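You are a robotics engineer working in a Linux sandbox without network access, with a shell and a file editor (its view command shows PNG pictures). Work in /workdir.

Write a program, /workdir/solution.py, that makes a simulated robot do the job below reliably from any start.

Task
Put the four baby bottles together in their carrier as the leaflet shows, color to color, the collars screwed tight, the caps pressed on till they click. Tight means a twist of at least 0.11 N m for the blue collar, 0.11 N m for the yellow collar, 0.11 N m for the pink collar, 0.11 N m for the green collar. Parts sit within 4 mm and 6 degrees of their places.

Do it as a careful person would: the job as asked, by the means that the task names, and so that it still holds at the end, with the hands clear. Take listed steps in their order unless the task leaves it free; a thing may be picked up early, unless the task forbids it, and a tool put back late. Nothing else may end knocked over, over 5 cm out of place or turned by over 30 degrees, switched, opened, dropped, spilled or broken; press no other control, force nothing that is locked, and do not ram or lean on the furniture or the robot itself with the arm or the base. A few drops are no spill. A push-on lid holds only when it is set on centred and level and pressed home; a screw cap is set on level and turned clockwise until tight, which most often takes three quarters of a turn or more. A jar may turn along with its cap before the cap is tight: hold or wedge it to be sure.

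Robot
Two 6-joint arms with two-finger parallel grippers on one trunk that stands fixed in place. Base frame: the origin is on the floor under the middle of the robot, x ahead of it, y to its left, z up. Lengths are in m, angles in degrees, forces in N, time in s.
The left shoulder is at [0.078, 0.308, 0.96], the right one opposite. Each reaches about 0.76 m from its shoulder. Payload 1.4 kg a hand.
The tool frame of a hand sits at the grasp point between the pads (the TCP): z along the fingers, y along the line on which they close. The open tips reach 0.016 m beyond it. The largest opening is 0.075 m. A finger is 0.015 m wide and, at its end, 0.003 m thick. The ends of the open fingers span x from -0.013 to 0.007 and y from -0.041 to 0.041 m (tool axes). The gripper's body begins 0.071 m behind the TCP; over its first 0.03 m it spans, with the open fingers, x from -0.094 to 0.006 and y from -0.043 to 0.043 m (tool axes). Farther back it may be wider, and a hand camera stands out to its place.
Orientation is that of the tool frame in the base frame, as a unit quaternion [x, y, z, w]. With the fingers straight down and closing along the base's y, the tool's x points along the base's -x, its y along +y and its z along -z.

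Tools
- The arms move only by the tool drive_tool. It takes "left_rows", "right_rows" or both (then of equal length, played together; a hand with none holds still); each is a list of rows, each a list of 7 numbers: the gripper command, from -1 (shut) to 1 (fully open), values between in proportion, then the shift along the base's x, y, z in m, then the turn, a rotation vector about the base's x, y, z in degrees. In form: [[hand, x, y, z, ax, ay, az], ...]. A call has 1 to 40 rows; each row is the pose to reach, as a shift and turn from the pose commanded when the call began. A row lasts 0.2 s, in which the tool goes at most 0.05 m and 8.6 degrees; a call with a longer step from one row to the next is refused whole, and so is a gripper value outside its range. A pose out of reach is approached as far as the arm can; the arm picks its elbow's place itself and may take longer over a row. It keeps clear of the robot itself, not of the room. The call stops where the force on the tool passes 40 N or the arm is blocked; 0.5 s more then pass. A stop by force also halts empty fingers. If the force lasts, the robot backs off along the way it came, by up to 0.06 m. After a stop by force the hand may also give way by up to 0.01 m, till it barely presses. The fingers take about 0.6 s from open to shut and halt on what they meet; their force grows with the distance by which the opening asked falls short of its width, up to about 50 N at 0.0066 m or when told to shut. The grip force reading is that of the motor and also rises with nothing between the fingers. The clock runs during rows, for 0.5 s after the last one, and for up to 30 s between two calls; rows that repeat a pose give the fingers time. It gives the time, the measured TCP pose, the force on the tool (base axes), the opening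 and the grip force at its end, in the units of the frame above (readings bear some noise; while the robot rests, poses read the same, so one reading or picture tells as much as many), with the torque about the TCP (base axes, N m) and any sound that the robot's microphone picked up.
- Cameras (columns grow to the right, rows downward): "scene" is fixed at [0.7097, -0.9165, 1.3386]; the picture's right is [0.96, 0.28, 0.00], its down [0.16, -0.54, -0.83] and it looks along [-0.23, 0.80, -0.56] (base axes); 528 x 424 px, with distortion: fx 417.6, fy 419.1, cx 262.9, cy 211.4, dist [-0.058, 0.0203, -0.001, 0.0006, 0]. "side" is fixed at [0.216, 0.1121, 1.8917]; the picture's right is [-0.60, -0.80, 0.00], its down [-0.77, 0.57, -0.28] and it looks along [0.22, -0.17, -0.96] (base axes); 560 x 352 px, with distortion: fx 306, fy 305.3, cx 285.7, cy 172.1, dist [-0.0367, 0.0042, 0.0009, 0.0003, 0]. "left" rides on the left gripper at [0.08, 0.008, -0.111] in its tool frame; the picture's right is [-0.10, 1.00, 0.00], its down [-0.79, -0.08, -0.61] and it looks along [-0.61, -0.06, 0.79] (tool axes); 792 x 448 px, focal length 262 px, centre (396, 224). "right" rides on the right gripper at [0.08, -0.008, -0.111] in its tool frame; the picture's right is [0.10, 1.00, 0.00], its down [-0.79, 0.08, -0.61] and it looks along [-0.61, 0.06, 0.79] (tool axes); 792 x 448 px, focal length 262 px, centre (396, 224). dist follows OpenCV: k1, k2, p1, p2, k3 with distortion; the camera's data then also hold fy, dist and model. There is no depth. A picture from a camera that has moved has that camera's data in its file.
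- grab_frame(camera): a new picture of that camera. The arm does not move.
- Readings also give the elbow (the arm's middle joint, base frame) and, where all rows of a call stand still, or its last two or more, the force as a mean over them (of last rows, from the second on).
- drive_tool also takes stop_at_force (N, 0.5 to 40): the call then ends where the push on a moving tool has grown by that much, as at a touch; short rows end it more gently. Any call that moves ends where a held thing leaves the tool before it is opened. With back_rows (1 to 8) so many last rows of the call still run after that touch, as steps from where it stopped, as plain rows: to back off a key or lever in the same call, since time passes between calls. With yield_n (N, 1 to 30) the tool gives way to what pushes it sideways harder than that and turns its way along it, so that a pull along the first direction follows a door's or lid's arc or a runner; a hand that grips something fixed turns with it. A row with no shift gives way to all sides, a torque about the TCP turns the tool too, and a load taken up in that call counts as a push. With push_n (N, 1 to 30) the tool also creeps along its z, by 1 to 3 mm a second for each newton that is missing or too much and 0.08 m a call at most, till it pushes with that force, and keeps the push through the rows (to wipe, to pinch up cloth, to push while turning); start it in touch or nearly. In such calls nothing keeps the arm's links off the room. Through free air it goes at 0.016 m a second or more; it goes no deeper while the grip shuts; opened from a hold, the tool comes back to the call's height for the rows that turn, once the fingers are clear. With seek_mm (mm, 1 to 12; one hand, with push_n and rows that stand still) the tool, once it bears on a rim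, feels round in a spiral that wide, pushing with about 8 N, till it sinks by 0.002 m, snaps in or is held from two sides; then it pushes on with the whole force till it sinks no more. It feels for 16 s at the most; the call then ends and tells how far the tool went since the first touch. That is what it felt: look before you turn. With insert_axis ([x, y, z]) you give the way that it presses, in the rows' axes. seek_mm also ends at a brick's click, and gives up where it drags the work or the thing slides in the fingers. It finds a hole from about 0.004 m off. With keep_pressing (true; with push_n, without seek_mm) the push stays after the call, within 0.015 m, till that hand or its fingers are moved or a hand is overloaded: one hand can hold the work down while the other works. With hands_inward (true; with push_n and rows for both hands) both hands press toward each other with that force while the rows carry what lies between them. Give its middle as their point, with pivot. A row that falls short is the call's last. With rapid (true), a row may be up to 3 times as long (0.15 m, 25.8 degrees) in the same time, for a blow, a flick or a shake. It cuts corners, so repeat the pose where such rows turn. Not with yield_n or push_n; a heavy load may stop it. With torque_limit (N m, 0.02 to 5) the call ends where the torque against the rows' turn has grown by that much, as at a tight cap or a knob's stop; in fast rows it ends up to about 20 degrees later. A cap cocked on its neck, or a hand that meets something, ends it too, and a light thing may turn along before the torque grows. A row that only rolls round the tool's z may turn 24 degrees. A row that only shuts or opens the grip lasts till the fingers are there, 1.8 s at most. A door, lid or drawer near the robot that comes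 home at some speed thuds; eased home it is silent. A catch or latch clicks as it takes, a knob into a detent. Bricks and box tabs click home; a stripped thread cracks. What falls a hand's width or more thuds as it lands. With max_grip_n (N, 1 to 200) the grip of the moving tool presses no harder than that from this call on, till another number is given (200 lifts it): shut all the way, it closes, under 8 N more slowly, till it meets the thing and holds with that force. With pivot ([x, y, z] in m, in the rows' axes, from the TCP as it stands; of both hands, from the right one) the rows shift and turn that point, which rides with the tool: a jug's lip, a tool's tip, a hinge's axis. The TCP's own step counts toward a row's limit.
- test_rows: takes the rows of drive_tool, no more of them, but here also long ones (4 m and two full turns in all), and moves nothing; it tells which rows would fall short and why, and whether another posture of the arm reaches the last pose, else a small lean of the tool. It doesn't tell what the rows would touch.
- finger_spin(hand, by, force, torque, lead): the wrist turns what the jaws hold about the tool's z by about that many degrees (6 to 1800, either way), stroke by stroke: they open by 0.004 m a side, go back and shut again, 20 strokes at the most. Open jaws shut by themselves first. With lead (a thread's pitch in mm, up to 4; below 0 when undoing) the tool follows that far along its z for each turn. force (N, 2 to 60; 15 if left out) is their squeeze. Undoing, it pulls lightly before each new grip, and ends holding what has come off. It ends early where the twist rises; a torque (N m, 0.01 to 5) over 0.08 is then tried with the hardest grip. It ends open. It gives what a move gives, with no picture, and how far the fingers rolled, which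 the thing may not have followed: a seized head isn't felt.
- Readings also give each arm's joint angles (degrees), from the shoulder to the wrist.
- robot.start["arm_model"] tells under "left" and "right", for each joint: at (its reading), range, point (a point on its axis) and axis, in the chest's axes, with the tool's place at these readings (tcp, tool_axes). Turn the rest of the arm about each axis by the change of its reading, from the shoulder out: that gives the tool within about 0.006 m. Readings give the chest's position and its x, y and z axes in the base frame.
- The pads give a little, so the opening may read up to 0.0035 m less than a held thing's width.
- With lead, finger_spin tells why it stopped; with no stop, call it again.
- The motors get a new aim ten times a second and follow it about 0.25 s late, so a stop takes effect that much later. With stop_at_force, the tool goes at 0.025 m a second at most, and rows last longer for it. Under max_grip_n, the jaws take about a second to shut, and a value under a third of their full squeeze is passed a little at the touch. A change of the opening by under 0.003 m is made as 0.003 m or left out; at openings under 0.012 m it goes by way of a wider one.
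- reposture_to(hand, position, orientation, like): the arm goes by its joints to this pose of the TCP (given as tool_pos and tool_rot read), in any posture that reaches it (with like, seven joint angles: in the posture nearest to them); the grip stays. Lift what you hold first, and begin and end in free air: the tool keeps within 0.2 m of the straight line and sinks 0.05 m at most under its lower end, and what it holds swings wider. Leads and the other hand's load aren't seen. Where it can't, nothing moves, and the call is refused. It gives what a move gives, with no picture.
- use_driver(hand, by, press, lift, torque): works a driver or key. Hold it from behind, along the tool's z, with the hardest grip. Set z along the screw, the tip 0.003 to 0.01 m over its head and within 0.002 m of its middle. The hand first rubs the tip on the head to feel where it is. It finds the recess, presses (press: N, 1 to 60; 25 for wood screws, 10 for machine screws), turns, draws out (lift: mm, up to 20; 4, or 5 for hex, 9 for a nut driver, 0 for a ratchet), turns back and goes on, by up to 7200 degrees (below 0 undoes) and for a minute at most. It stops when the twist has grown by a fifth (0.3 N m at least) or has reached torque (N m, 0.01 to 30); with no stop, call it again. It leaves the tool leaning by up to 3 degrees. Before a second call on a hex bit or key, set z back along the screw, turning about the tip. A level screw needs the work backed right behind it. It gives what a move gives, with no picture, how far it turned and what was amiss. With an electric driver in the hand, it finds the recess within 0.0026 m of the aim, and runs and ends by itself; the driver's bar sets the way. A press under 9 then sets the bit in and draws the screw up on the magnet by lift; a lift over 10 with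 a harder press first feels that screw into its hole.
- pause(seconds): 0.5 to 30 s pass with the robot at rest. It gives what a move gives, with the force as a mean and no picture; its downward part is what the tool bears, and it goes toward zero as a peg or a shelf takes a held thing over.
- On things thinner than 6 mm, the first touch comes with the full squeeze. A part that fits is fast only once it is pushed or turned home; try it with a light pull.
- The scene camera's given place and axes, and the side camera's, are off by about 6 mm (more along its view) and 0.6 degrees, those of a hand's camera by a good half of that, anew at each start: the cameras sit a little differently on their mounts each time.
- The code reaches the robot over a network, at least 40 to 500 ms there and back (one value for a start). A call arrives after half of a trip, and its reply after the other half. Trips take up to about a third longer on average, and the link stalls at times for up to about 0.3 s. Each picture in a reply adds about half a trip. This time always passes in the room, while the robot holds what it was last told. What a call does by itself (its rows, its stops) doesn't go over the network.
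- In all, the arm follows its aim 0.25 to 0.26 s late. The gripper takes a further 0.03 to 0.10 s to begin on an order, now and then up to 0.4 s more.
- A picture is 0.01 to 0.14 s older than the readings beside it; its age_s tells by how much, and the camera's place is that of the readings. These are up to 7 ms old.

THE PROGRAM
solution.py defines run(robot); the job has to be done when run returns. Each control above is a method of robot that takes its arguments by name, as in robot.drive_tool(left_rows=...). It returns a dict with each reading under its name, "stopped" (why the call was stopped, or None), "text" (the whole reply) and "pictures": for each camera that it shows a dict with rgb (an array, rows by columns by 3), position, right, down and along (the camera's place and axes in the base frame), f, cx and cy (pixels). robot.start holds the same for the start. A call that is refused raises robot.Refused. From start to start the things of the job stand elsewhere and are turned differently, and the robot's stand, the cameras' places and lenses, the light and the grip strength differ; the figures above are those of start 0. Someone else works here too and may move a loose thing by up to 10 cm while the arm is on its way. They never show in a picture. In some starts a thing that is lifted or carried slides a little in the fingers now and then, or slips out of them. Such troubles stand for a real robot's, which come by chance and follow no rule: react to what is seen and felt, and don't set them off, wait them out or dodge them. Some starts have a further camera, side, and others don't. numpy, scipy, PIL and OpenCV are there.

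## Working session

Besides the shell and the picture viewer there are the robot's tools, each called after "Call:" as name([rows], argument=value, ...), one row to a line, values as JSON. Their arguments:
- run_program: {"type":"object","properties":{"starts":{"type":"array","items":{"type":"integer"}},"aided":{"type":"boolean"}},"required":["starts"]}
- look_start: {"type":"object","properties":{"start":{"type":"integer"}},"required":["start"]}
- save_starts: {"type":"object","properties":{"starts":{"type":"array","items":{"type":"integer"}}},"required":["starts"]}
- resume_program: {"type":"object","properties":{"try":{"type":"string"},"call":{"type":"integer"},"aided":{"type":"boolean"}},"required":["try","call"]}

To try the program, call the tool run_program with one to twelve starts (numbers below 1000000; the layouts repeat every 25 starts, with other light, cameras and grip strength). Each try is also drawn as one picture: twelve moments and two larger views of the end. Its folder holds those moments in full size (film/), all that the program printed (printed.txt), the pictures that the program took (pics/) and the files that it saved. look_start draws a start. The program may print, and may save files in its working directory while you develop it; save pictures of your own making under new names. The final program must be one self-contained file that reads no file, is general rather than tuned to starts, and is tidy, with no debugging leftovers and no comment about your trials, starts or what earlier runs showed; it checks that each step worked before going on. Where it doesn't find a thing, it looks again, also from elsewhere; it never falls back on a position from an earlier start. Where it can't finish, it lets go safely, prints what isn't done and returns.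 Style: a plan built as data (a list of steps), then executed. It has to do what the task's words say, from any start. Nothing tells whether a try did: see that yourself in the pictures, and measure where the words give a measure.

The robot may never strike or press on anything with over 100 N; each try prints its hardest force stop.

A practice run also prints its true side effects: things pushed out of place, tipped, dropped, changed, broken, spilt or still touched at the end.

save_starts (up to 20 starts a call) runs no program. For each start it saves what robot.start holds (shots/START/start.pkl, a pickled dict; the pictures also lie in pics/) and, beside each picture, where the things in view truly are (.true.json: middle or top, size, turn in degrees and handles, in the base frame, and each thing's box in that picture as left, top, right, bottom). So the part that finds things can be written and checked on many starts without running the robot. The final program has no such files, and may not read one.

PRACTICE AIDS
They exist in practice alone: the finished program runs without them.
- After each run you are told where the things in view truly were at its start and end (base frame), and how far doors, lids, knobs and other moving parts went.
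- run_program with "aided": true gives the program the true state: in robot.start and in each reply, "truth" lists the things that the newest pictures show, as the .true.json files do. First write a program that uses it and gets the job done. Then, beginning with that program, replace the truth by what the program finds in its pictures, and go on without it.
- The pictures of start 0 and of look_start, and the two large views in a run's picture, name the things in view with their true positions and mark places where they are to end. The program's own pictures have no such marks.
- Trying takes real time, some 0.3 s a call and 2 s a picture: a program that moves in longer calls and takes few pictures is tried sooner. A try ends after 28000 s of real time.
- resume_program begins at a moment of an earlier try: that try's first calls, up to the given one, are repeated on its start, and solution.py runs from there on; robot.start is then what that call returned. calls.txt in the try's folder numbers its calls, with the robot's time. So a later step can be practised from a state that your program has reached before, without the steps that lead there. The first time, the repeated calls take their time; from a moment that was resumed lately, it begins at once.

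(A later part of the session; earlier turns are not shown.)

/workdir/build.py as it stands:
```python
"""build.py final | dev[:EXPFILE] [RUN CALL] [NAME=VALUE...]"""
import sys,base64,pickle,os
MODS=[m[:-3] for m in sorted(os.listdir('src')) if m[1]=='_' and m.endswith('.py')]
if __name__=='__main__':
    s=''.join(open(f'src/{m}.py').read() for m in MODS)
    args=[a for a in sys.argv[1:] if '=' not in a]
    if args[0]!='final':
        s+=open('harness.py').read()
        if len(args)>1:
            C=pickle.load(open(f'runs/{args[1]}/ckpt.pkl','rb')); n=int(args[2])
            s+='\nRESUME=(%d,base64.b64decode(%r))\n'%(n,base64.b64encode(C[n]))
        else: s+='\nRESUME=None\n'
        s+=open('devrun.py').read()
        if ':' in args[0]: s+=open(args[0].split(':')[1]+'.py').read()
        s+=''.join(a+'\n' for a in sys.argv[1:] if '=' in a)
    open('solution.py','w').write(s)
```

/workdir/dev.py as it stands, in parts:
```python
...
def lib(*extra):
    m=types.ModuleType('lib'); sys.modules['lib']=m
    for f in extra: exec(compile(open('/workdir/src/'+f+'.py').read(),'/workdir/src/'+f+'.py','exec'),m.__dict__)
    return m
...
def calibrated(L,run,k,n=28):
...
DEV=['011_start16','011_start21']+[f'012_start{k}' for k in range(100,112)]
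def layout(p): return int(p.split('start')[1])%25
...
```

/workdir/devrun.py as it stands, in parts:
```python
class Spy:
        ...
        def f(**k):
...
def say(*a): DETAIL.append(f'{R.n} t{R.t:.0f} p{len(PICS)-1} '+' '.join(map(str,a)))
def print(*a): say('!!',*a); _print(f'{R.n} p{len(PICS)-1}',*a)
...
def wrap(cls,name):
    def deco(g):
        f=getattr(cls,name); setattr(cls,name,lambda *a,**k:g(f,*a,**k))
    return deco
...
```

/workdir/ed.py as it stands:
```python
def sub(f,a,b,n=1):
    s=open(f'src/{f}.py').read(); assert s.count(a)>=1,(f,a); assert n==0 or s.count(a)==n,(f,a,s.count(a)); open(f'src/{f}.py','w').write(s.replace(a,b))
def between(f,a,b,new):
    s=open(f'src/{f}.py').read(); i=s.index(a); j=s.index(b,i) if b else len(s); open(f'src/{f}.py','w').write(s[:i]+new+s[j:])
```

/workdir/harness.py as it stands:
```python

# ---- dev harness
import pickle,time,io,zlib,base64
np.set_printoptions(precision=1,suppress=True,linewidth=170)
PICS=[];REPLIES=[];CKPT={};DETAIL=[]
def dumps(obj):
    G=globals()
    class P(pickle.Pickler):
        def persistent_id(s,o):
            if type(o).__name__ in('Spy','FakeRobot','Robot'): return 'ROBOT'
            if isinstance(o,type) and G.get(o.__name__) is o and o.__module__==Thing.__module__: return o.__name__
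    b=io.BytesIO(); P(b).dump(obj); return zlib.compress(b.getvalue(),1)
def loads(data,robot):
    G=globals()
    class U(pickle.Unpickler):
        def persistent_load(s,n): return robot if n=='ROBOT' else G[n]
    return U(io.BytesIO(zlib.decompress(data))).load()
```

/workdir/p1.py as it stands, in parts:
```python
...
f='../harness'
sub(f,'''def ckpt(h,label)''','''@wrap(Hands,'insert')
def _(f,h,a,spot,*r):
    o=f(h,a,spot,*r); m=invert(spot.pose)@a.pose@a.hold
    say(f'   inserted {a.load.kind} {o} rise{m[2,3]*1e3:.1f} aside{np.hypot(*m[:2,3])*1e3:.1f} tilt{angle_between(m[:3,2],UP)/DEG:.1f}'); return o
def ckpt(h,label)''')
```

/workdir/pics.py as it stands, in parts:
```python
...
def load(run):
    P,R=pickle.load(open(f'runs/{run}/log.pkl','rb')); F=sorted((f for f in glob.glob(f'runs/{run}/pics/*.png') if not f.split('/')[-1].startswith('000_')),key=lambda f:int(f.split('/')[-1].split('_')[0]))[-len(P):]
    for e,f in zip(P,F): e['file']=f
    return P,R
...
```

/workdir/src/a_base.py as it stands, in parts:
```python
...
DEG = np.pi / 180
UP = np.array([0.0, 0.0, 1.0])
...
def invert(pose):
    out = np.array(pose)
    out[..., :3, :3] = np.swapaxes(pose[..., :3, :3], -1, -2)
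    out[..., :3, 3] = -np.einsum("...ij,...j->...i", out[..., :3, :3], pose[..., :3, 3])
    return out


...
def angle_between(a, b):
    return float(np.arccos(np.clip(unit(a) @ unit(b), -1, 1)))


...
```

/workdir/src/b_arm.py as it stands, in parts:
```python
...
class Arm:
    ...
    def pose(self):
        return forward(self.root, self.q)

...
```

```bash
cd /workdir && python - <<'E'
from ed import *
sub('../devrun','''def ckpt(h,label)''','''@wrap(Hands,'insert')
def _(f,h,a,spot,*r):
    o=f(h,a,spot,*r); m=invert(spot.pose)@a.pose@a.hold
    say(f'   inserted {a.load.kind} {o} rise{m[2,3]*1e3:.1f} aside{np.hypot(*m[:2,3])*1e3:.1f} tilt{angle_between(m[:3,2],UP)/DEG:.1f}'); return o
def ckpt(h,label)''')
E
cat src/c_calib.py; cat t30.py | head -30; sed -n 1,60p pics.py
```

```text
# ---------------------------------------------------------------- self-calibration from the survey

ARM_PRIOR = np.r_[np.array([0.4, 0.4, 0.6, 3, 1.5, 2]) * DEG,
                  np.repeat([3.2 * MM, 0.25 * DEG, 1 * MM, 0.25 * DEG], 3)]
VIEW_PRIOR = np.repeat([0.2 * MM, 0.05 * DEG], 3)


def keypoints(view):
    """Pixels, descriptors and pixel noise of features, found in a stereographic projection."""
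    def to_pixels(points):
        flat = (points - [460, 324]) / 420
        widening = 1 / np.maximum(1 - (flat ** 2).sum(-1, keepdims=True) / 4, 0.05)
        return flat * widening * view.focal + view.centre

    lookup = to_pixels(np.stack(np.meshgrid(np.arange(920), np.arange(648)), -1)).astype(np.float32)
    grey = cv2.remap(cv2.cvtColor(view.rgb, cv2.COLOR_RGB2GRAY), lookup, None, cv2.INTER_CUBIC,
                     borderMode=cv2.BORDER_REPLICATE)
    free = cv2.remap(1 - own_hand_mask(view, margin=14), lookup, None, cv2.INTER_NEAREST)
    sift = cv2.SIFT_create(1800, contrastThreshold=0.01, enable_precise_upscale=True)
    points, words = sift.detectAndCompute(grey, cv2.erode(free, np.ones((5, 5))))
    if len(points) < 2:
        return np.zeros((2, 2)), np.zeros((2, 128), np.float32), np.ones(2)
    return (to_pixels(np.array([p.pt for p in points])), np.sqrt(words / words.sum(1, keepdims=True)),
            np.array([np.hypot(0.4, 0.06 * p.size) for p in points]))


def matching(view_a, keys_a, view_b, keys_b):
    """Index pairs of features that look alike and agree on one motion between the views."""
    alike = keys_a[1] @ keys_b[1].T
    a, b = np.arange(len(alike)), alike.argmax(1)
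    best, mutual = alike[a, b], alike.argmax(0)[b] == a
    alike[a, b] = 0
    keep = mutual & (1 - best < 0.6 * (1 - alike.max(1)))
    a, b = a[keep], b[keep]
    across = unit(np.cross(view_a.rays(keys_a[0][a]), view_b.eye - view_a.eye))
    keep = np.abs((across * view_b.rays(keys_b[0][b])).sum(1)) < 0.3
    a, b = a[keep], b[keep]
    if len(a) < 14:
        return []
    inliers = cv2.findEssentialMat((keys_a[0][a] - view_a.centre) / view_a.focal,
                                   (keys_b[0][b] - view_b.centre) / view_b.focal,
                                   np.eye(3), cv2.RANSAC, 0.99, 1.0 / view_a.focal)[1]
    if inliers is None or inliers.sum() < 12:
        return []
    return zip(a[inliers[:, 0] > 0], b[inliers[:, 0] > 0])


def nearest_point(eyes, rays):
    """The point nearest to a bundle of rays."""
    across = np.eye(3) - rays[:, :, None] * rays[:, None, :]
    return np.linalg.solve(across.sum(0) + 1e-9 * np.eye(3), np.einsum("nij,nj->i", across, eyes))


def feature_tracks(views):
    """Scene points, and their sightings as rows of view, point, column, row and noise."""
    keys = [keypoints(view) for view in views]
    groups = DisjointSet()
    for i, j in combinations(range(len(views)), 2):
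        for a, b in matching(views[i], keys[i], views[j], keys[j]):
            groups.add((i, a))
            groups.add((j, b))
            groups.merge((i, a), (j, b))
    points, sightings = [], []
    for track in map(sorted, groups.subsets()):
        eyes = np.array([views[i].eye for i, _ in track])
        rays = np.array([views[i].rays(keys[i][0][k]) for i, k in track])
        if len(dict(track)) < len(track) or (rays @ rays.T).min() > np.cos(8 * DEG):
            continue
        point = nearest_point(eyes, rays)
        if ((point - eyes) * rays).sum(1).min() > 0.08 and point[0] > 0.15 and point @ point < 6:
            sightings += [(i, len(points), *keys[i][0][k], keys[i][2][k]) for i, k in track]
            points.append(point)
    if len(points) < 100:
        raise Failed("the survey shows too little to calibrate the arms")
    return np.array(points), np.array(sightings)


def pose_sensitivity(view):
    """Shift and turn of a camera for each of its arm's errors (see Arm.set_errors)."""
    arm = view.arm
    points, axes = joint_lines(arm.root, view.angles + arm.offset)
    middle_points, middle_axes = joint_lines(arm.root, arm.middle_angles + arm.offset)
    moves = np.cross(axes, view.eye - points) - np.cross(middle_axes, arm.middle - middle_points)
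    foot = np.eye(6)
    foot[:3, 3:] = -skew(view.eye - arm.middle)
    return np.c_[np.c_[moves, axes].T, np.kron(np.eye(2), view.pose[:3, :3]), foot]


def pixel_sensitivity(poses, points):
    """Points in the picture plane, and their change with a shift of the points."""
    local = np.einsum("...ji,...j->...i", poses[..., :3, :3], points - poses[..., :3, 3])
    depth = np.maximum(local[..., 2:], 0.01)
    flat = local[..., :2] / depth
    slopes = np.concatenate([np.broadcast_to(np.eye(2), flat.shape + (2,)), -flat[..., None]], -1)
    return flat, slopes / depth[..., None] @ np.swapaxes(poses[..., :3, :3], -1, -2)


def calibrate(arms, views):
    """Bundle adjustment for the arms' joint offsets, camera mounts and feet; returns the scene points."""
    points, sightings = feature_tracks(views)
    seen_in, seen = sightings[:, 0].astype(int), sightings[:, 1].astype(int)
    focal = np.array([view.focal for view in views])[seen_in, None]
    target = (sightings[:, 2:4] - np.array([view.centre for view in views])[seen_in]) / focal
    count, shared = len(views), 18 * len(arms)
    prior = np.r_[np.tile(ARM_PRIOR, len(arms)), np.tile(VIEW_PRIOR, count)] ** -2.0
    values = np.zeros(len(prior))
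    for step in range(45):
        basis = np.c_[np.zeros((6 * count, shared)), np.eye(6 * count)]
        for i, view in enumerate(views):
            first = 18 * arms.index(view.arm)
            basis[6 * i:6 * i + 6, first:first + 18] = pose_sensitivity(view)
        poses = np.array([view.pose for view in views])[seen_in]
        flat, by_point = pixel_sensitivity(poses, points[seen])
        miss = (flat - target) * focal / sightings[:, 4:]
        size = np.linalg.norm(miss, axis=1, keepdims=True)
        weight = 1 / np.sqrt(1 + (size / max(1.0, 30 * 0.8 ** step)) ** 2)
        miss, by_point = miss * weight, by_point * (weight * focal / sightings[:, 4:])[..., None]
        by_pose = np.concatenate([-by_point, by_point @ skew(points[seen] - poses[:, :3, 3])], 2)
        point_block = np.tile(np.eye(3), (len(points), 1, 1))
        point_pull, pose_pull = np.zeros((len(points), 3)), np.zeros((count, 6))
        pose_block, mixed = np.zeros((count, 6, 6)), np.zeros((len(points), count, 6, 3))
        np.add.at(point_block, seen, by_point.transpose(0, 2, 1) @ by_point)
        np.add.at(pose_block, seen_in, by_pose.transpose(0, 2, 1) @ by_pose)
        np.add.at(point_pull, seen, np.einsum("nki,nk->ni", by_point, miss))
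        np.add.at(pose_pull, seen_in, np.einsum("nki,nk->ni", by_pose, miss))
        mixed[seen, seen_in] = by_pose.transpose(0, 2, 1) @ by_point
        mixed, spread = mixed.reshape(len(points), -1, 3), np.linalg.inv(point_block)
        carried = mixed @ spread
        normal = block_diag(*pose_block) - np.tensordot(carried, mixed, ([0, 2], [0, 2]))
        pull = pose_pull.ravel() - np.einsum("nij,nj->i", carried, point_pull)
        normal = basis.T @ normal @ basis + np.diag(prior)
        change = -np.linalg.solve(normal, basis.T @ pull + prior * values)
        points -= np.einsum("nij,nj->ni", spread, point_pull + (basis @ change) @ mixed)
        values += change
        for arm, own in zip(arms, values[:shared].reshape(-1, 18)):
            arm.set_errors(own)
        for view, own in zip(views, values[shared:].reshape(-1, 6)):
            view.pose = nudged(view.arm.camera_at(view.angles), own[:3], own[3:])
    if np.median(size) > 1.5:
        raise Failed("the arms' calibration does not fit the survey")
    return points[np.bincount(seen, size[:, 0] < 1.5, len(points)) >= 3]
"""world of each dev survey -> runs/*/world.pkl"""
from dev import *
from build import MODS
L=lib(*MODS,'debug'); from lib import *
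exec(open('harness.py').read(),L.__dict__)
from truth import truth
for p in sys.argv[1:]:
    p=DEV[int(p)]; t0=time.time()
    A,V,X=calibrated(L,p,layout(p)); V=V[:28]; T=truth(layout(p)); W=Workplace(A); W.learn_room(V,X); s=''
    for th in W.things:
        if th.pose is None: s+=f' {th} NONE'; continue
        c=[y for y in T if th.kind in y['name'].split()[-1] and (th.colour not in COLOURS or th.colour in y['name'])]
        if c:
            y=min(c,key=lambda y:np.linalg.norm(th.middle-y['centre'])); d=(th.middle-y['centre'])[:2 if th.kind=='carrier' else 3]; dt=th.tilt/DEG-y['tilt']
            if np.linalg.norm(d)>.004 or abs(dt)>3: s+=f' {th.kind}(!{np.round(d*1e3)} t{th.tilt/DEG:.0f}/{y["tilt"]})'
    C=W.clutter.data[:-1]; r=reaches(W,C)[0]
    print(p[-3:],f'{time.time()-t0:.0f}s',s,'clutter',len(C),C[r<.8][:4].tolist() and np.round(C[r<.8][:6],2).tolist(),flush=True); open(f'runs/{p}/world.pkl','wb').write(L.dumps(W))
"""pics.py RUN OUT half size idx... : zoomed overlay of logged shots around their things (half<=0 whole picture)"""
from dev import *
from build import MODS
from montage import montage
import cv2
L=lib(*MODS,'debug')
def load(run):
    P,R=pickle.load(open(f'runs/{run}/log.pkl','rb')); F=sorted((f for f in glob.glob(f'runs/{run}/pics/*.png') if not f.split('/')[-1].startswith('000_')),key=lambda f:int(f.split('/')[-1].split('_')[0]))[-len(P):]
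    for e,f in zip(P,F): e['file']=f
    return P,R
def view(e):
    a=L.Arm(FakeRobot(0),e['hand']); a.mount=e['mount']
    return L.View(a,cv2.imread(e['file'])[...,::-1].copy(),e['focal'],np.array([395.5,223.5]),e['angles'],e['opening'],e['pose'])
if __name__=='__main__':
  P,R=load(sys.argv[1]); half,size=float(sys.argv[3]),int(sys.argv[4]); idx=[]
  for x in sys.argv[5:]: idx+=list(range(int(x.split('-')[0]),int(x.split('-')[-1])+1))
  ims=[]
  for i in idx:
    e=P[i]; v=view(e); T=[L.Thing(*x) for x in e['things']]; c=T[0].middle if T else v.tool[:3,3]
    im=L.overlay(v,T,c,half,size) if half>0 else cv2.resize(v.rgb[...,::-1],(size,size*448//792)); cv2.putText(im,f"{i} {e['note']}",(3,14),0,.45,(0,255,255),1); ims.append(im)
  cv2.imwrite(sys.argv[2],montage(ims,max(1,1600//size)))
```

```bash
cd /workdir && cat src/f_search.py
```

```text
# ---------------------------------------------------------------- colours

COLOURS = ("blue", "yellow", "pink", "green")
# From and to of log(red / green), log(blue / green) and log brightness, all against the table; scatter.
PALETTE = {
    "table": ((-0.01, -0.02, -0.9), (0.01, 0.02, 0.35), 0.03),
    "white": ((0.13, -0.02, -0.5), (0.07, 0.10, 0.8), 0.028),
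    "wood": ((0.31, -0.25, -0.9), (0.38, -0.38, 0.35), 0.024),
    "beige": ((0.19, -0.15, -0.6), (0.28, -0.30, 0.5), 0.022),
    "teal": ((-0.2, 0.03, -0.9), (-0.6, 0.12, 0.4), 0.06),
    "blue": ((-0.1, 0.28, -1.1), (-0.55, 0.55, 0.3), 0.06),
    "yellow": ((0.29, -0.5, -1.2), (0.42, -1.8, 0.4), 0.05),
    "pink": ((0.42, 0.12, -0.9), (0.85, 0.26, 0.4), 0.06),
    "green": ((-0.17, -0.28, -1.2), (-0.45, -0.75, 0.2), 0.07),
}
PAINTS = list(PALETTE)
TABLE, WHITE, WOOD, BEIGE = range(4)
OTHER, UNSEEN = len(PAINTS), len(PAINTS) + 1
LOG_LEVELS = np.log(np.arange(256, dtype=np.float32) + 4)


def colour_cells(rgb):
    """Index of each colour in a table over hue and brightness."""
    red, green, blue = np.moveaxis(LOG_LEVELS[rgb], -1, 0)
    return (np.clip((red - green + 1.2) * 40, 0, 99).astype(int),
            np.clip((blue - green + 2.4) * 40, 0, 139).astype(int),
            np.clip((np.maximum(np.maximum(red, green), blue) - 2.5) * 8, 0, 24).astype(int))


def learn_palette(views, table_height):
    """A camera's table from colour to paint, balanced on the colour in which it shows the tabletop."""
    grid = np.stack(np.meshgrid(np.arange(0.22, 0.7, 0.02), np.arange(-0.5, 0.8, 0.02), table_height), -1)
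    grid, seen = grid.reshape(-1, 3), []
    for view in views:
        near = in_sight(view, grid) & (np.linalg.norm(grid - view.eye, axis=1) < 0.55)
        seen.append(LOG_LEVELS[sample(view.rgb, view.project(grid)[None])[0, near]])
    seen = np.concatenate(seen)
    hues, hue = seen[:, ::2] - seen[:, 1:2], np.array([-0.1, -0.12])
    for width in (0.2, 0.12, 0.08, 0.05, 0.05):
        table = np.linalg.norm(hues - hue, axis=1) < width
        hue = np.median(hues[table], 0)
    random, likely = np.random.default_rng(0), []
    for low, high, scatter in PALETTE.values():
        share = random.random((60000, 2))[:, [0, 0, 1]]
        red, blue, bright = (low + share * np.subtract(high, low) + random.normal(
            0, [scatter, scatter, 0.15], share.shape)).T
        levels = np.c_[red, 0 * red, blue] + (bright - (red + blue) / 3)[:, None] + np.median(seen[table], 0)
        rgb = np.clip(np.exp(levels) - 4 + random.normal(0, 0.8, levels.shape), 0, 255).astype(np.uint8)
        counts = np.zeros((100, 140, 25), np.float32)
        np.add.at(counts, colour_cells(rgb), 1)
        likely.append(gaussian_filter(counts, (0.7, 0.7, 0.3)))
    return np.argmax(likely + [np.full_like(likely[0], 0.08)], 0).astype(np.uint8)


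def paints_in(view):
    """The paint that each pixel shows."""
    if "paints" not in view.cache:
        paints = view.arm.palette[colour_cells(cv2.GaussianBlur(view.rgb, (0, 0), 0.7))]
        paints[own_hand_mask(view, 3) > 0] = UNSEEN
        view.cache["paints"] = paints
    return view.cache["paints"]


def painted_skin(thing, spacing):
    """Surface points (the thing's axes), their normals and their paints."""
    points, normals = thing.shape.surface(spacing)
    height, own = points[:, 2], PAINTS.index(thing.colour)
    paints = np.full(len(points), own)
    if thing.kind == "bottle":
        paints[(height < 67.6 * MM) | (height > 86.2 * MM)] = WHITE
    elif thing.kind == "tube":
        paints[height > 96 * MM] = WHITE
    elif thing.kind == "carrier":
        well = np.abs(points[:, :1] - thing.shape.places[:, 0]).argmin(1)
        outward = ((points - thing.shape.places[well]) * normals)[:, :2].sum(1) > 0.02
        stripe = outward & (height > 23 * MM) & (height < 33 * MM)
        paints[stripe] = np.array([PAINTS.index(colour) for colour in COLOURS])[well[stripe]]
    return points, normals, paints


def paint_match(thing, views, others):
    """How well the pictures show a thing's paints where they should (0 to 1), and on how many points."""
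    points, normals, paints = painted_skin(thing, thing.shape.reach / 12)
    points, normals = apply(thing.pose, points), normals @ thing.pose[:3, :3].T
    hits, counts = np.zeros(UNSEEN), np.zeros(UNSEEN)
    for view in views:
        seen = (unit(view.eye - points) * normals).sum(1) > 0.3
        seen[seen] = in_sight(view, points[seen], in_the_way(view, thing, others))
        seen[seen] = ~blocked(thing, view.eye, points[seen], -0.3 * MM)
        columns, rows = np.round(view.project(points[seen])).astype(int).T
        shown, due = paints_in(view)[rows, columns], paints[seen]
        hits += np.bincount(due, (shown == due) | (shown == BEIGE) & (due == WOOD), UNSEEN)
        counts += np.bincount(paints[seen], minlength=UNSEEN)
    weights = np.minimum(counts, 8)
    shares = np.log(hits / np.maximum(counts, 1) + 0.01)
    return float(np.exp(shares @ weights / weights.sum())) if weights.any() else 0.0, int(counts.sum())


# ---------------------------------------------------------------- searching

# How each kind may rest: its tilt from upright, in how many headings to try that, and at how many places.
RESTS = {"bottle": ((0, 1, 6), (90, 48, 3), (180, 1, 1)), "tube": ((0, 1, 3), (80, 48, 8), (88, 48, 8)),
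         "nipple": ((0, 1, 14), (24, 8, 12), (108, 16, 4)), "collar": ((0, 1, 2), (18, 8, 2), (90, 12, 1), (180, 1, 1)),
         "cap": ((0, 1, 2), (15, 8, 1), (92, 16, 1), (180, 1, 1)), "carrier": ((0, 120, 3),), "board": ((0, 120, 4),)}
SURE = 0.36


class Votes:
    """For each paint, the share of the views that show it at each cell of a box, past the known things."""

    CELL = 4 * MM

    def __init__(self, views, low, high, known=()):
        self.views, self.low = views, np.asarray(low, float)
        nx, ny, nz = np.ceil((high - self.low) / self.CELL).astype(int)
        counts = np.zeros((UNSEEN, nz, ny, nx), np.uint8)
        self.floor = self.low + self.CELL * np.stack(np.meshgrid(np.arange(nx), np.arange(ny), 0), -1)[:, :, 0]
        for view in views:
            picture = paints_in(view).copy()
            for thing in known:
                points = apply(thing.pose, thing.shape.surface(6 * MM)[0])
                if thing.kind in PARTS and ((points - view.eye) @ view.pose[:3, 2]).min() > 0.02:
                    cv2.fillConvexPoly(picture, cv2.convexHull(view.project(points).astype(np.int32)), UNSEEN)
            camera = np.array([[view.focal, 0, view.centre[0]], [0, view.focal, view.centre[1]], [0, 0, 1]])
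            camera = camera @ invert(view.pose)[:3] @ shift(*self.low) * ([self.CELL] * 3 + [1])
            nearness = np.clip(0.3 / np.linalg.norm(self.floor - view.eye, axis=2), 0, 1) ** 2
            weight = (nearness * (255 // len(views))).astype(np.uint8)
            weight *= (self.floor - view.eye) @ view.pose[:3, 2] > 0.05
            for level in range(nz):
                plane = np.c_[camera[:, :2], camera[:, 3] + level * camera[:, 2]]
                paints = cv2.warpPerspective(picture, plane, (nx, ny), borderValue=UNSEEN,
                                             flags=cv2.INTER_NEAREST | cv2.WARP_INVERSE_MAP)
                counts[:, level] += (paints == np.arange(UNSEEN, dtype=np.uint8)[:, None, None]) * weight
        scale = 100 / (counts.sum(0, dtype=np.uint8) + np.float32(1 + 0.3 * (255 // len(views))))
        counts[WOOD] += counts[BEIGE]
        self.share = np.array([count * scale for count in counts[:OTHER]], np.uint8)

    def matches(self, thing, tilt, headings, levels, allowed):
        """Poses at which a thing's paints fit the votes, best first; it rests on one of the lowest levels."""
        points, normals, paints = painted_skin(thing, min(thing.shape.reach / 5, 0.015))
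        rest = turn(1, tilt * DEG) @ shift(*-thing.shape.middle)
        rest[2, 3] -= apply(rest, points)[:, 2].min() if thing.kind in PARTS else rest[2, 3]
        outside = points + 9 * MM * normals
        beside = (np.abs(normals @ rest[2, :3]) < 0.7) & (thing.shape.distance(outside) > 6 * MM)
        if thing.kind == "board":
            points, outside, paints = (points - 7 * MM * normals)[beside], outside[beside], paints[beside]
            beside = beside[beside]
        random, probes, pad = np.random.default_rng(0), [], int(thing.shape.reach / self.CELL) + 5
        for paint in set(paints):
            own, count = paints == paint, {"board": 80, "carrier": 20}.get(thing.kind, 40)
            votes = np.pad(self.share[paint], ((0, 2 * pad), (pad, pad), (pad, pad))).astype(np.int16)
            around = outside[own & beside if (own & beside).any() else own]
            probes.append((votes, random.choice(points[own], count), random.choice(around, count),
                           15 if paint == WHITE and thing.kind == "tube" else 3))
        ny, nx = allowed.shape

        def summed(votes, points):
            total = np.zeros((levels, ny, nx), np.int16)
            for x, y, z in np.maximum(np.round(points / self.CELL).astype(int) + [pad, pad, 0], 0):
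                total += votes[z:z + levels, y:y + ny, x:x + nx]
            return total / np.float32(len(points))

        best, which = np.zeros((levels, ny, nx), np.float32), np.zeros((levels, ny, nx), np.uint8)
        poses = turn(2, np.arange(headings) * 2 * np.pi / headings) @ rest
        for k, pose in enumerate(poses):
            score = np.prod([np.maximum(summed(votes, apply(pose, on)) - 0.7 * summed(votes, apply(pose, off)), 0) + base
                             for votes, on, off, base in probes], axis=0)
            which[score > best] = k
            best = np.maximum(best, score)
        best[:, ~allowed], apart = 0, 30 if thing.kind == "board" else 4
        while best.max() > 0:
            z, y, x = np.unravel_index(best.argmax(), best.shape)
            yield shift(*self.floor[y, x] + z * self.CELL * UP) @ poses[which[z, y, x]]
            best[:, max(y - apart, 0):y + apart + 1, max(x - apart, 0):x + apart + 1] = 0


def best_views(thing, views, others, count):
    """The views that show a thing best."""
    points = apply(thing.pose, thing.shape.surface(thing.shape.reach / 2)[0])
    views = sorted(views, key=lambda view: np.linalg.norm(view.eye - thing.middle))[:2 * count + 4]
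    worth = [in_sight(view, points, in_the_way(view, thing, others)).mean() ** 2
             / np.linalg.norm(view.eye - thing.middle) for view in views]
    return [views[k] for k in np.argsort(worth)[::-1][:count] if worth[k] > 0]


def overlaps(thing, others):
    """Whether a thing would take the place of one of the others."""
    points = apply(thing.pose, thing.shape.surface(thing.shape.reach / 4)[0])
    for other in others:
        apart = np.linalg.norm(other.middle - thing.middle)
        if other.kind in ("board", "peg", "leaflet"):
            if other.kind == thing.kind and apart < 0.2:
                return True
        elif apart < 0.02 or (other.shape.distance(apply(invert(other.pose), points)) < -1.5 * MM).mean() > 0.06:
            return True
    return False


def lifted(thing, pose, others):
    """A pose, raised until the thing does not reach into a board."""
    points, rise = apply(pose, thing.shape.surface(6 * MM)[0]), 0.0
    for board in others:
        if board.kind == "board" and thing.kind in PARTS:
            local = apply(invert(board.pose), points)
            over = (np.abs(local[:, :2]) < board.shape.half[:2] - 4 * MM).all(1)
            rise = max(rise, 2 * board.shape.half[2] - local[over, 2].min(initial=1))
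    return nudged(pose, rise * UP)


def judged(thing, pose, views, others, slack):
    """How well edges and paints bear out a pose after fitting it, and that fitted pose."""
    trial = Thing(thing.kind, thing.colour, pose)
    others = [other for other in others if other is not thing]
    leeway = [5 * MM] * 3 + [8 * DEG] * 3 if thing.kind in PARTS else [5 * MM, 5 * MM, MM, 0.2 * DEG, 0.2 * DEG, 8 * DEG]
    fit = fit_edges(trial, views, others, leeway, slack, 9)
    trial.pose = fit.pose
    paint = paint_match(trial, views, others)[0]
    paint = 0.3 + 0.7 * paint if thing.kind == "nipple" else paint
    return fit.support * fit.edges / (fit.edges + 25) * paint, fit.pose


def polished(thing, pose, views, others):
    """The best of several fits that set out near a pose."""
    random, middle, loose = np.random.default_rng(0), shift(*thing.shape.middle), thing.kind in PARTS
    views = best_views(Thing(thing.kind, thing.colour, pose), views, [o for o in others if o is not thing], 8)
    best = judged(thing, pose, views, others, 4)
    for k in range(14):
        if k >= 2 and best[0] > (0.55, 0.42, 0.3)[k // 5]:
            break
        move = random.normal(0, (1.5 + k / 3) * MM, 3) * [1, 1, 0.5 * loose]
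        spin = random.normal(0, 4 * MM / thing.shape.reach, 3) * [loose, loose, 1]
        if k % 4 == 0 and best[1][2, 2] > 0.8:
            move, spin = move * (k > 0), np.cross(best[1][:3, 2], UP)
        start = lifted(thing, nudged(best[1] @ middle, move, spin) @ invert(middle), others)
        best = max(best, judged(thing, start, views, others, 3), key=itemgetter(0))
    return best


def search(things, votes, others, allowed, hints, effort):
    """Give things that look alike their likeliest poses, and note how well each is borne out."""
    thing, others = things[0], list(others)

    def free(pose):
        return not overlaps(Thing(thing.kind, thing.colour, pose), others)

    poses = list(filter(free, hints))
    for tilt, headings, places in RESTS[thing.kind]:
        matches = votes.matches(thing, tilt, headings, 3 if thing.kind in PARTS else 1, allowed)
        matches = (lifted(thing, pose, others) for pose in islice(matches, 40 * effort))
        poses += islice(filter(free, matches), places * effort)
    found = [judged(thing, pose, best_views(Thing(thing.kind, thing.colour, pose), votes.views, others, 5), others, 4)
             for pose in poses]
    for thing in things:
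        found = sorted((fit for fit in found if free(fit[1])), key=itemgetter(0), reverse=True)
        rivals = found[:1 if found and found[0][0] > SURE else 1 + effort]
        thing.worth, thing.pose = max((polished(thing, pose, votes.views, others) for _, pose in rivals),
                                      key=itemgetter(0), default=(0.0, None))
        if thing.pose is None:
            break
        others.append(thing)


def pegs_on(boards, views, others):
    """The row of pegs, on whichever side of a board the pictures show it."""
    def worth(pegs):
        return sum(fit_edges(peg, best_views(peg, views, others, 4), others, [1.5 * MM] * 3 + [DEG] * 3, 2, 3).support
                   for peg in pegs)

    return max(([Thing("peg", "wood", pose) for pose in board.pose @ turn(2, angle) @ PEG_PLACES]
                for board in boards for angle in (0, np.pi)), key=worth)


def leaflet_among(points, table, views):
    """The leaflet: the largest sloping plane of scene points in front of the robot."""
    points = points[(points[:, 0] > 0.45) & (np.abs(points[:, 1]) < 0.45) & (points[:, 2] > table + 0.015)]
    if len(points) < 40:
        raise Failed("the leaflet is not in sight")
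    a, b, c = points[np.random.default_rng(0).integers(len(points), size=(3, 300))]
    normals = unit(np.cross(b - a, c - a))
    near = np.abs(normals @ points.T - (normals * a).sum(1, keepdims=True)) < 3 * MM
    points = points[near[(near.sum(1) * (np.abs(normals[:, 2]) > 0.2)).argmax()]]
    normal = np.linalg.svd(points - points.mean(0), full_matrices=False)[2][2]
    normal *= np.sign(normal[2])
    across = unit(np.cross(UP, normal))
    leaflet = Thing("leaflet", "white", pose_of(points.mean(0), rotvec_of(np.c_[across, np.cross(normal, across), normal])))
    side = np.percentile(apply(invert(leaflet.pose), points)[:, 0], (0.5, 99.5)).mean()
    leaflet.pose = leaflet.pose @ shift(side, (table - leaflet.pose[2, 3]) / leaflet.pose[2, 1] + 0.15, -2 * MM)
    leeway = [3 * MM, 15 * MM, 3 * MM] + [0.3 * DEG] * 3
    leaflet.pose = fit_edges(leaflet, best_views(leaflet, views, [], 10), [], leeway, 7, 12).pose
    return leaflet
```

```bash
cd /workdir && cat > t59.py <<'E'
from dev import *
from build import MODS
L=lib(*MODS,'debug'); from lib import *
for p in DEV:
    A,V,X=calibrated(L,p,layout(p))
    Y=X[(X[:,0]>.2)&(X[:,0]<.8)&(abs(X[:,1])<.7)]
    h,_=np.histogram(Y[:,2],np.arange(.730,.7601,.002)); print(p[-3:],len(X),len(Y),h,flush=True)
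E
OMP_NUM_THREADS=1 timeout 550 python t59.py
```

```text
t16 1028 791 [0 0 0 0 0 1 1 1 5 3 3 1 1 5 3]
t21 992 578 [0 0 0 0 1 3 5 5 2 3 3 3 3 2 4]
100 794 260 [1 0 2 7 2 6 6 6 9 6 4 2 4 2 3]
101 1011 706 [0 0 0 0 0 0 1 6 5 3 8 6 2 3 4]
102 973 850 [0 0 0 0 2 0 1 4 3 1 3 2 3 1 3]
103 710 287 [ 0  0  0  2  0  3  2  3  8 10  7  5  4  3  2]
104 844 646 [1 0 0 0 1 1 2 1 4 3 6 1 1 1 2]
105 866 781 [0 1 0 2 0 2 3 5 4 6 2 1 1 3 2]
106 601 348 [ 1  2  3  3  1  4  4  3 11  6  7  5  4  1  3]
107 951 695 [ 0  0  0  0  0  2  2 10  1  5  2  3  3  3  7]
108 1061 898 [0 0 0 0 2 4 0 1 3 4 4 1 2 2 2]
109 934 755 [0 0 0 0 0 0 5 2 4 2 4 3 4 1 4]
110 935 596 [ 1  0  0  1  3  4  5  7  4  8  9 12  6  5  6]
111 666 360 [0 0 0 0 0 0 0 1 8 5 5 4 3 1 4]
```

```bash
cd /workdir && python build.py dev MAX_SURVEYS=7 && python -c "import ast;ast.parse(open('solution.py').read())"
```

```text
(no output)
```

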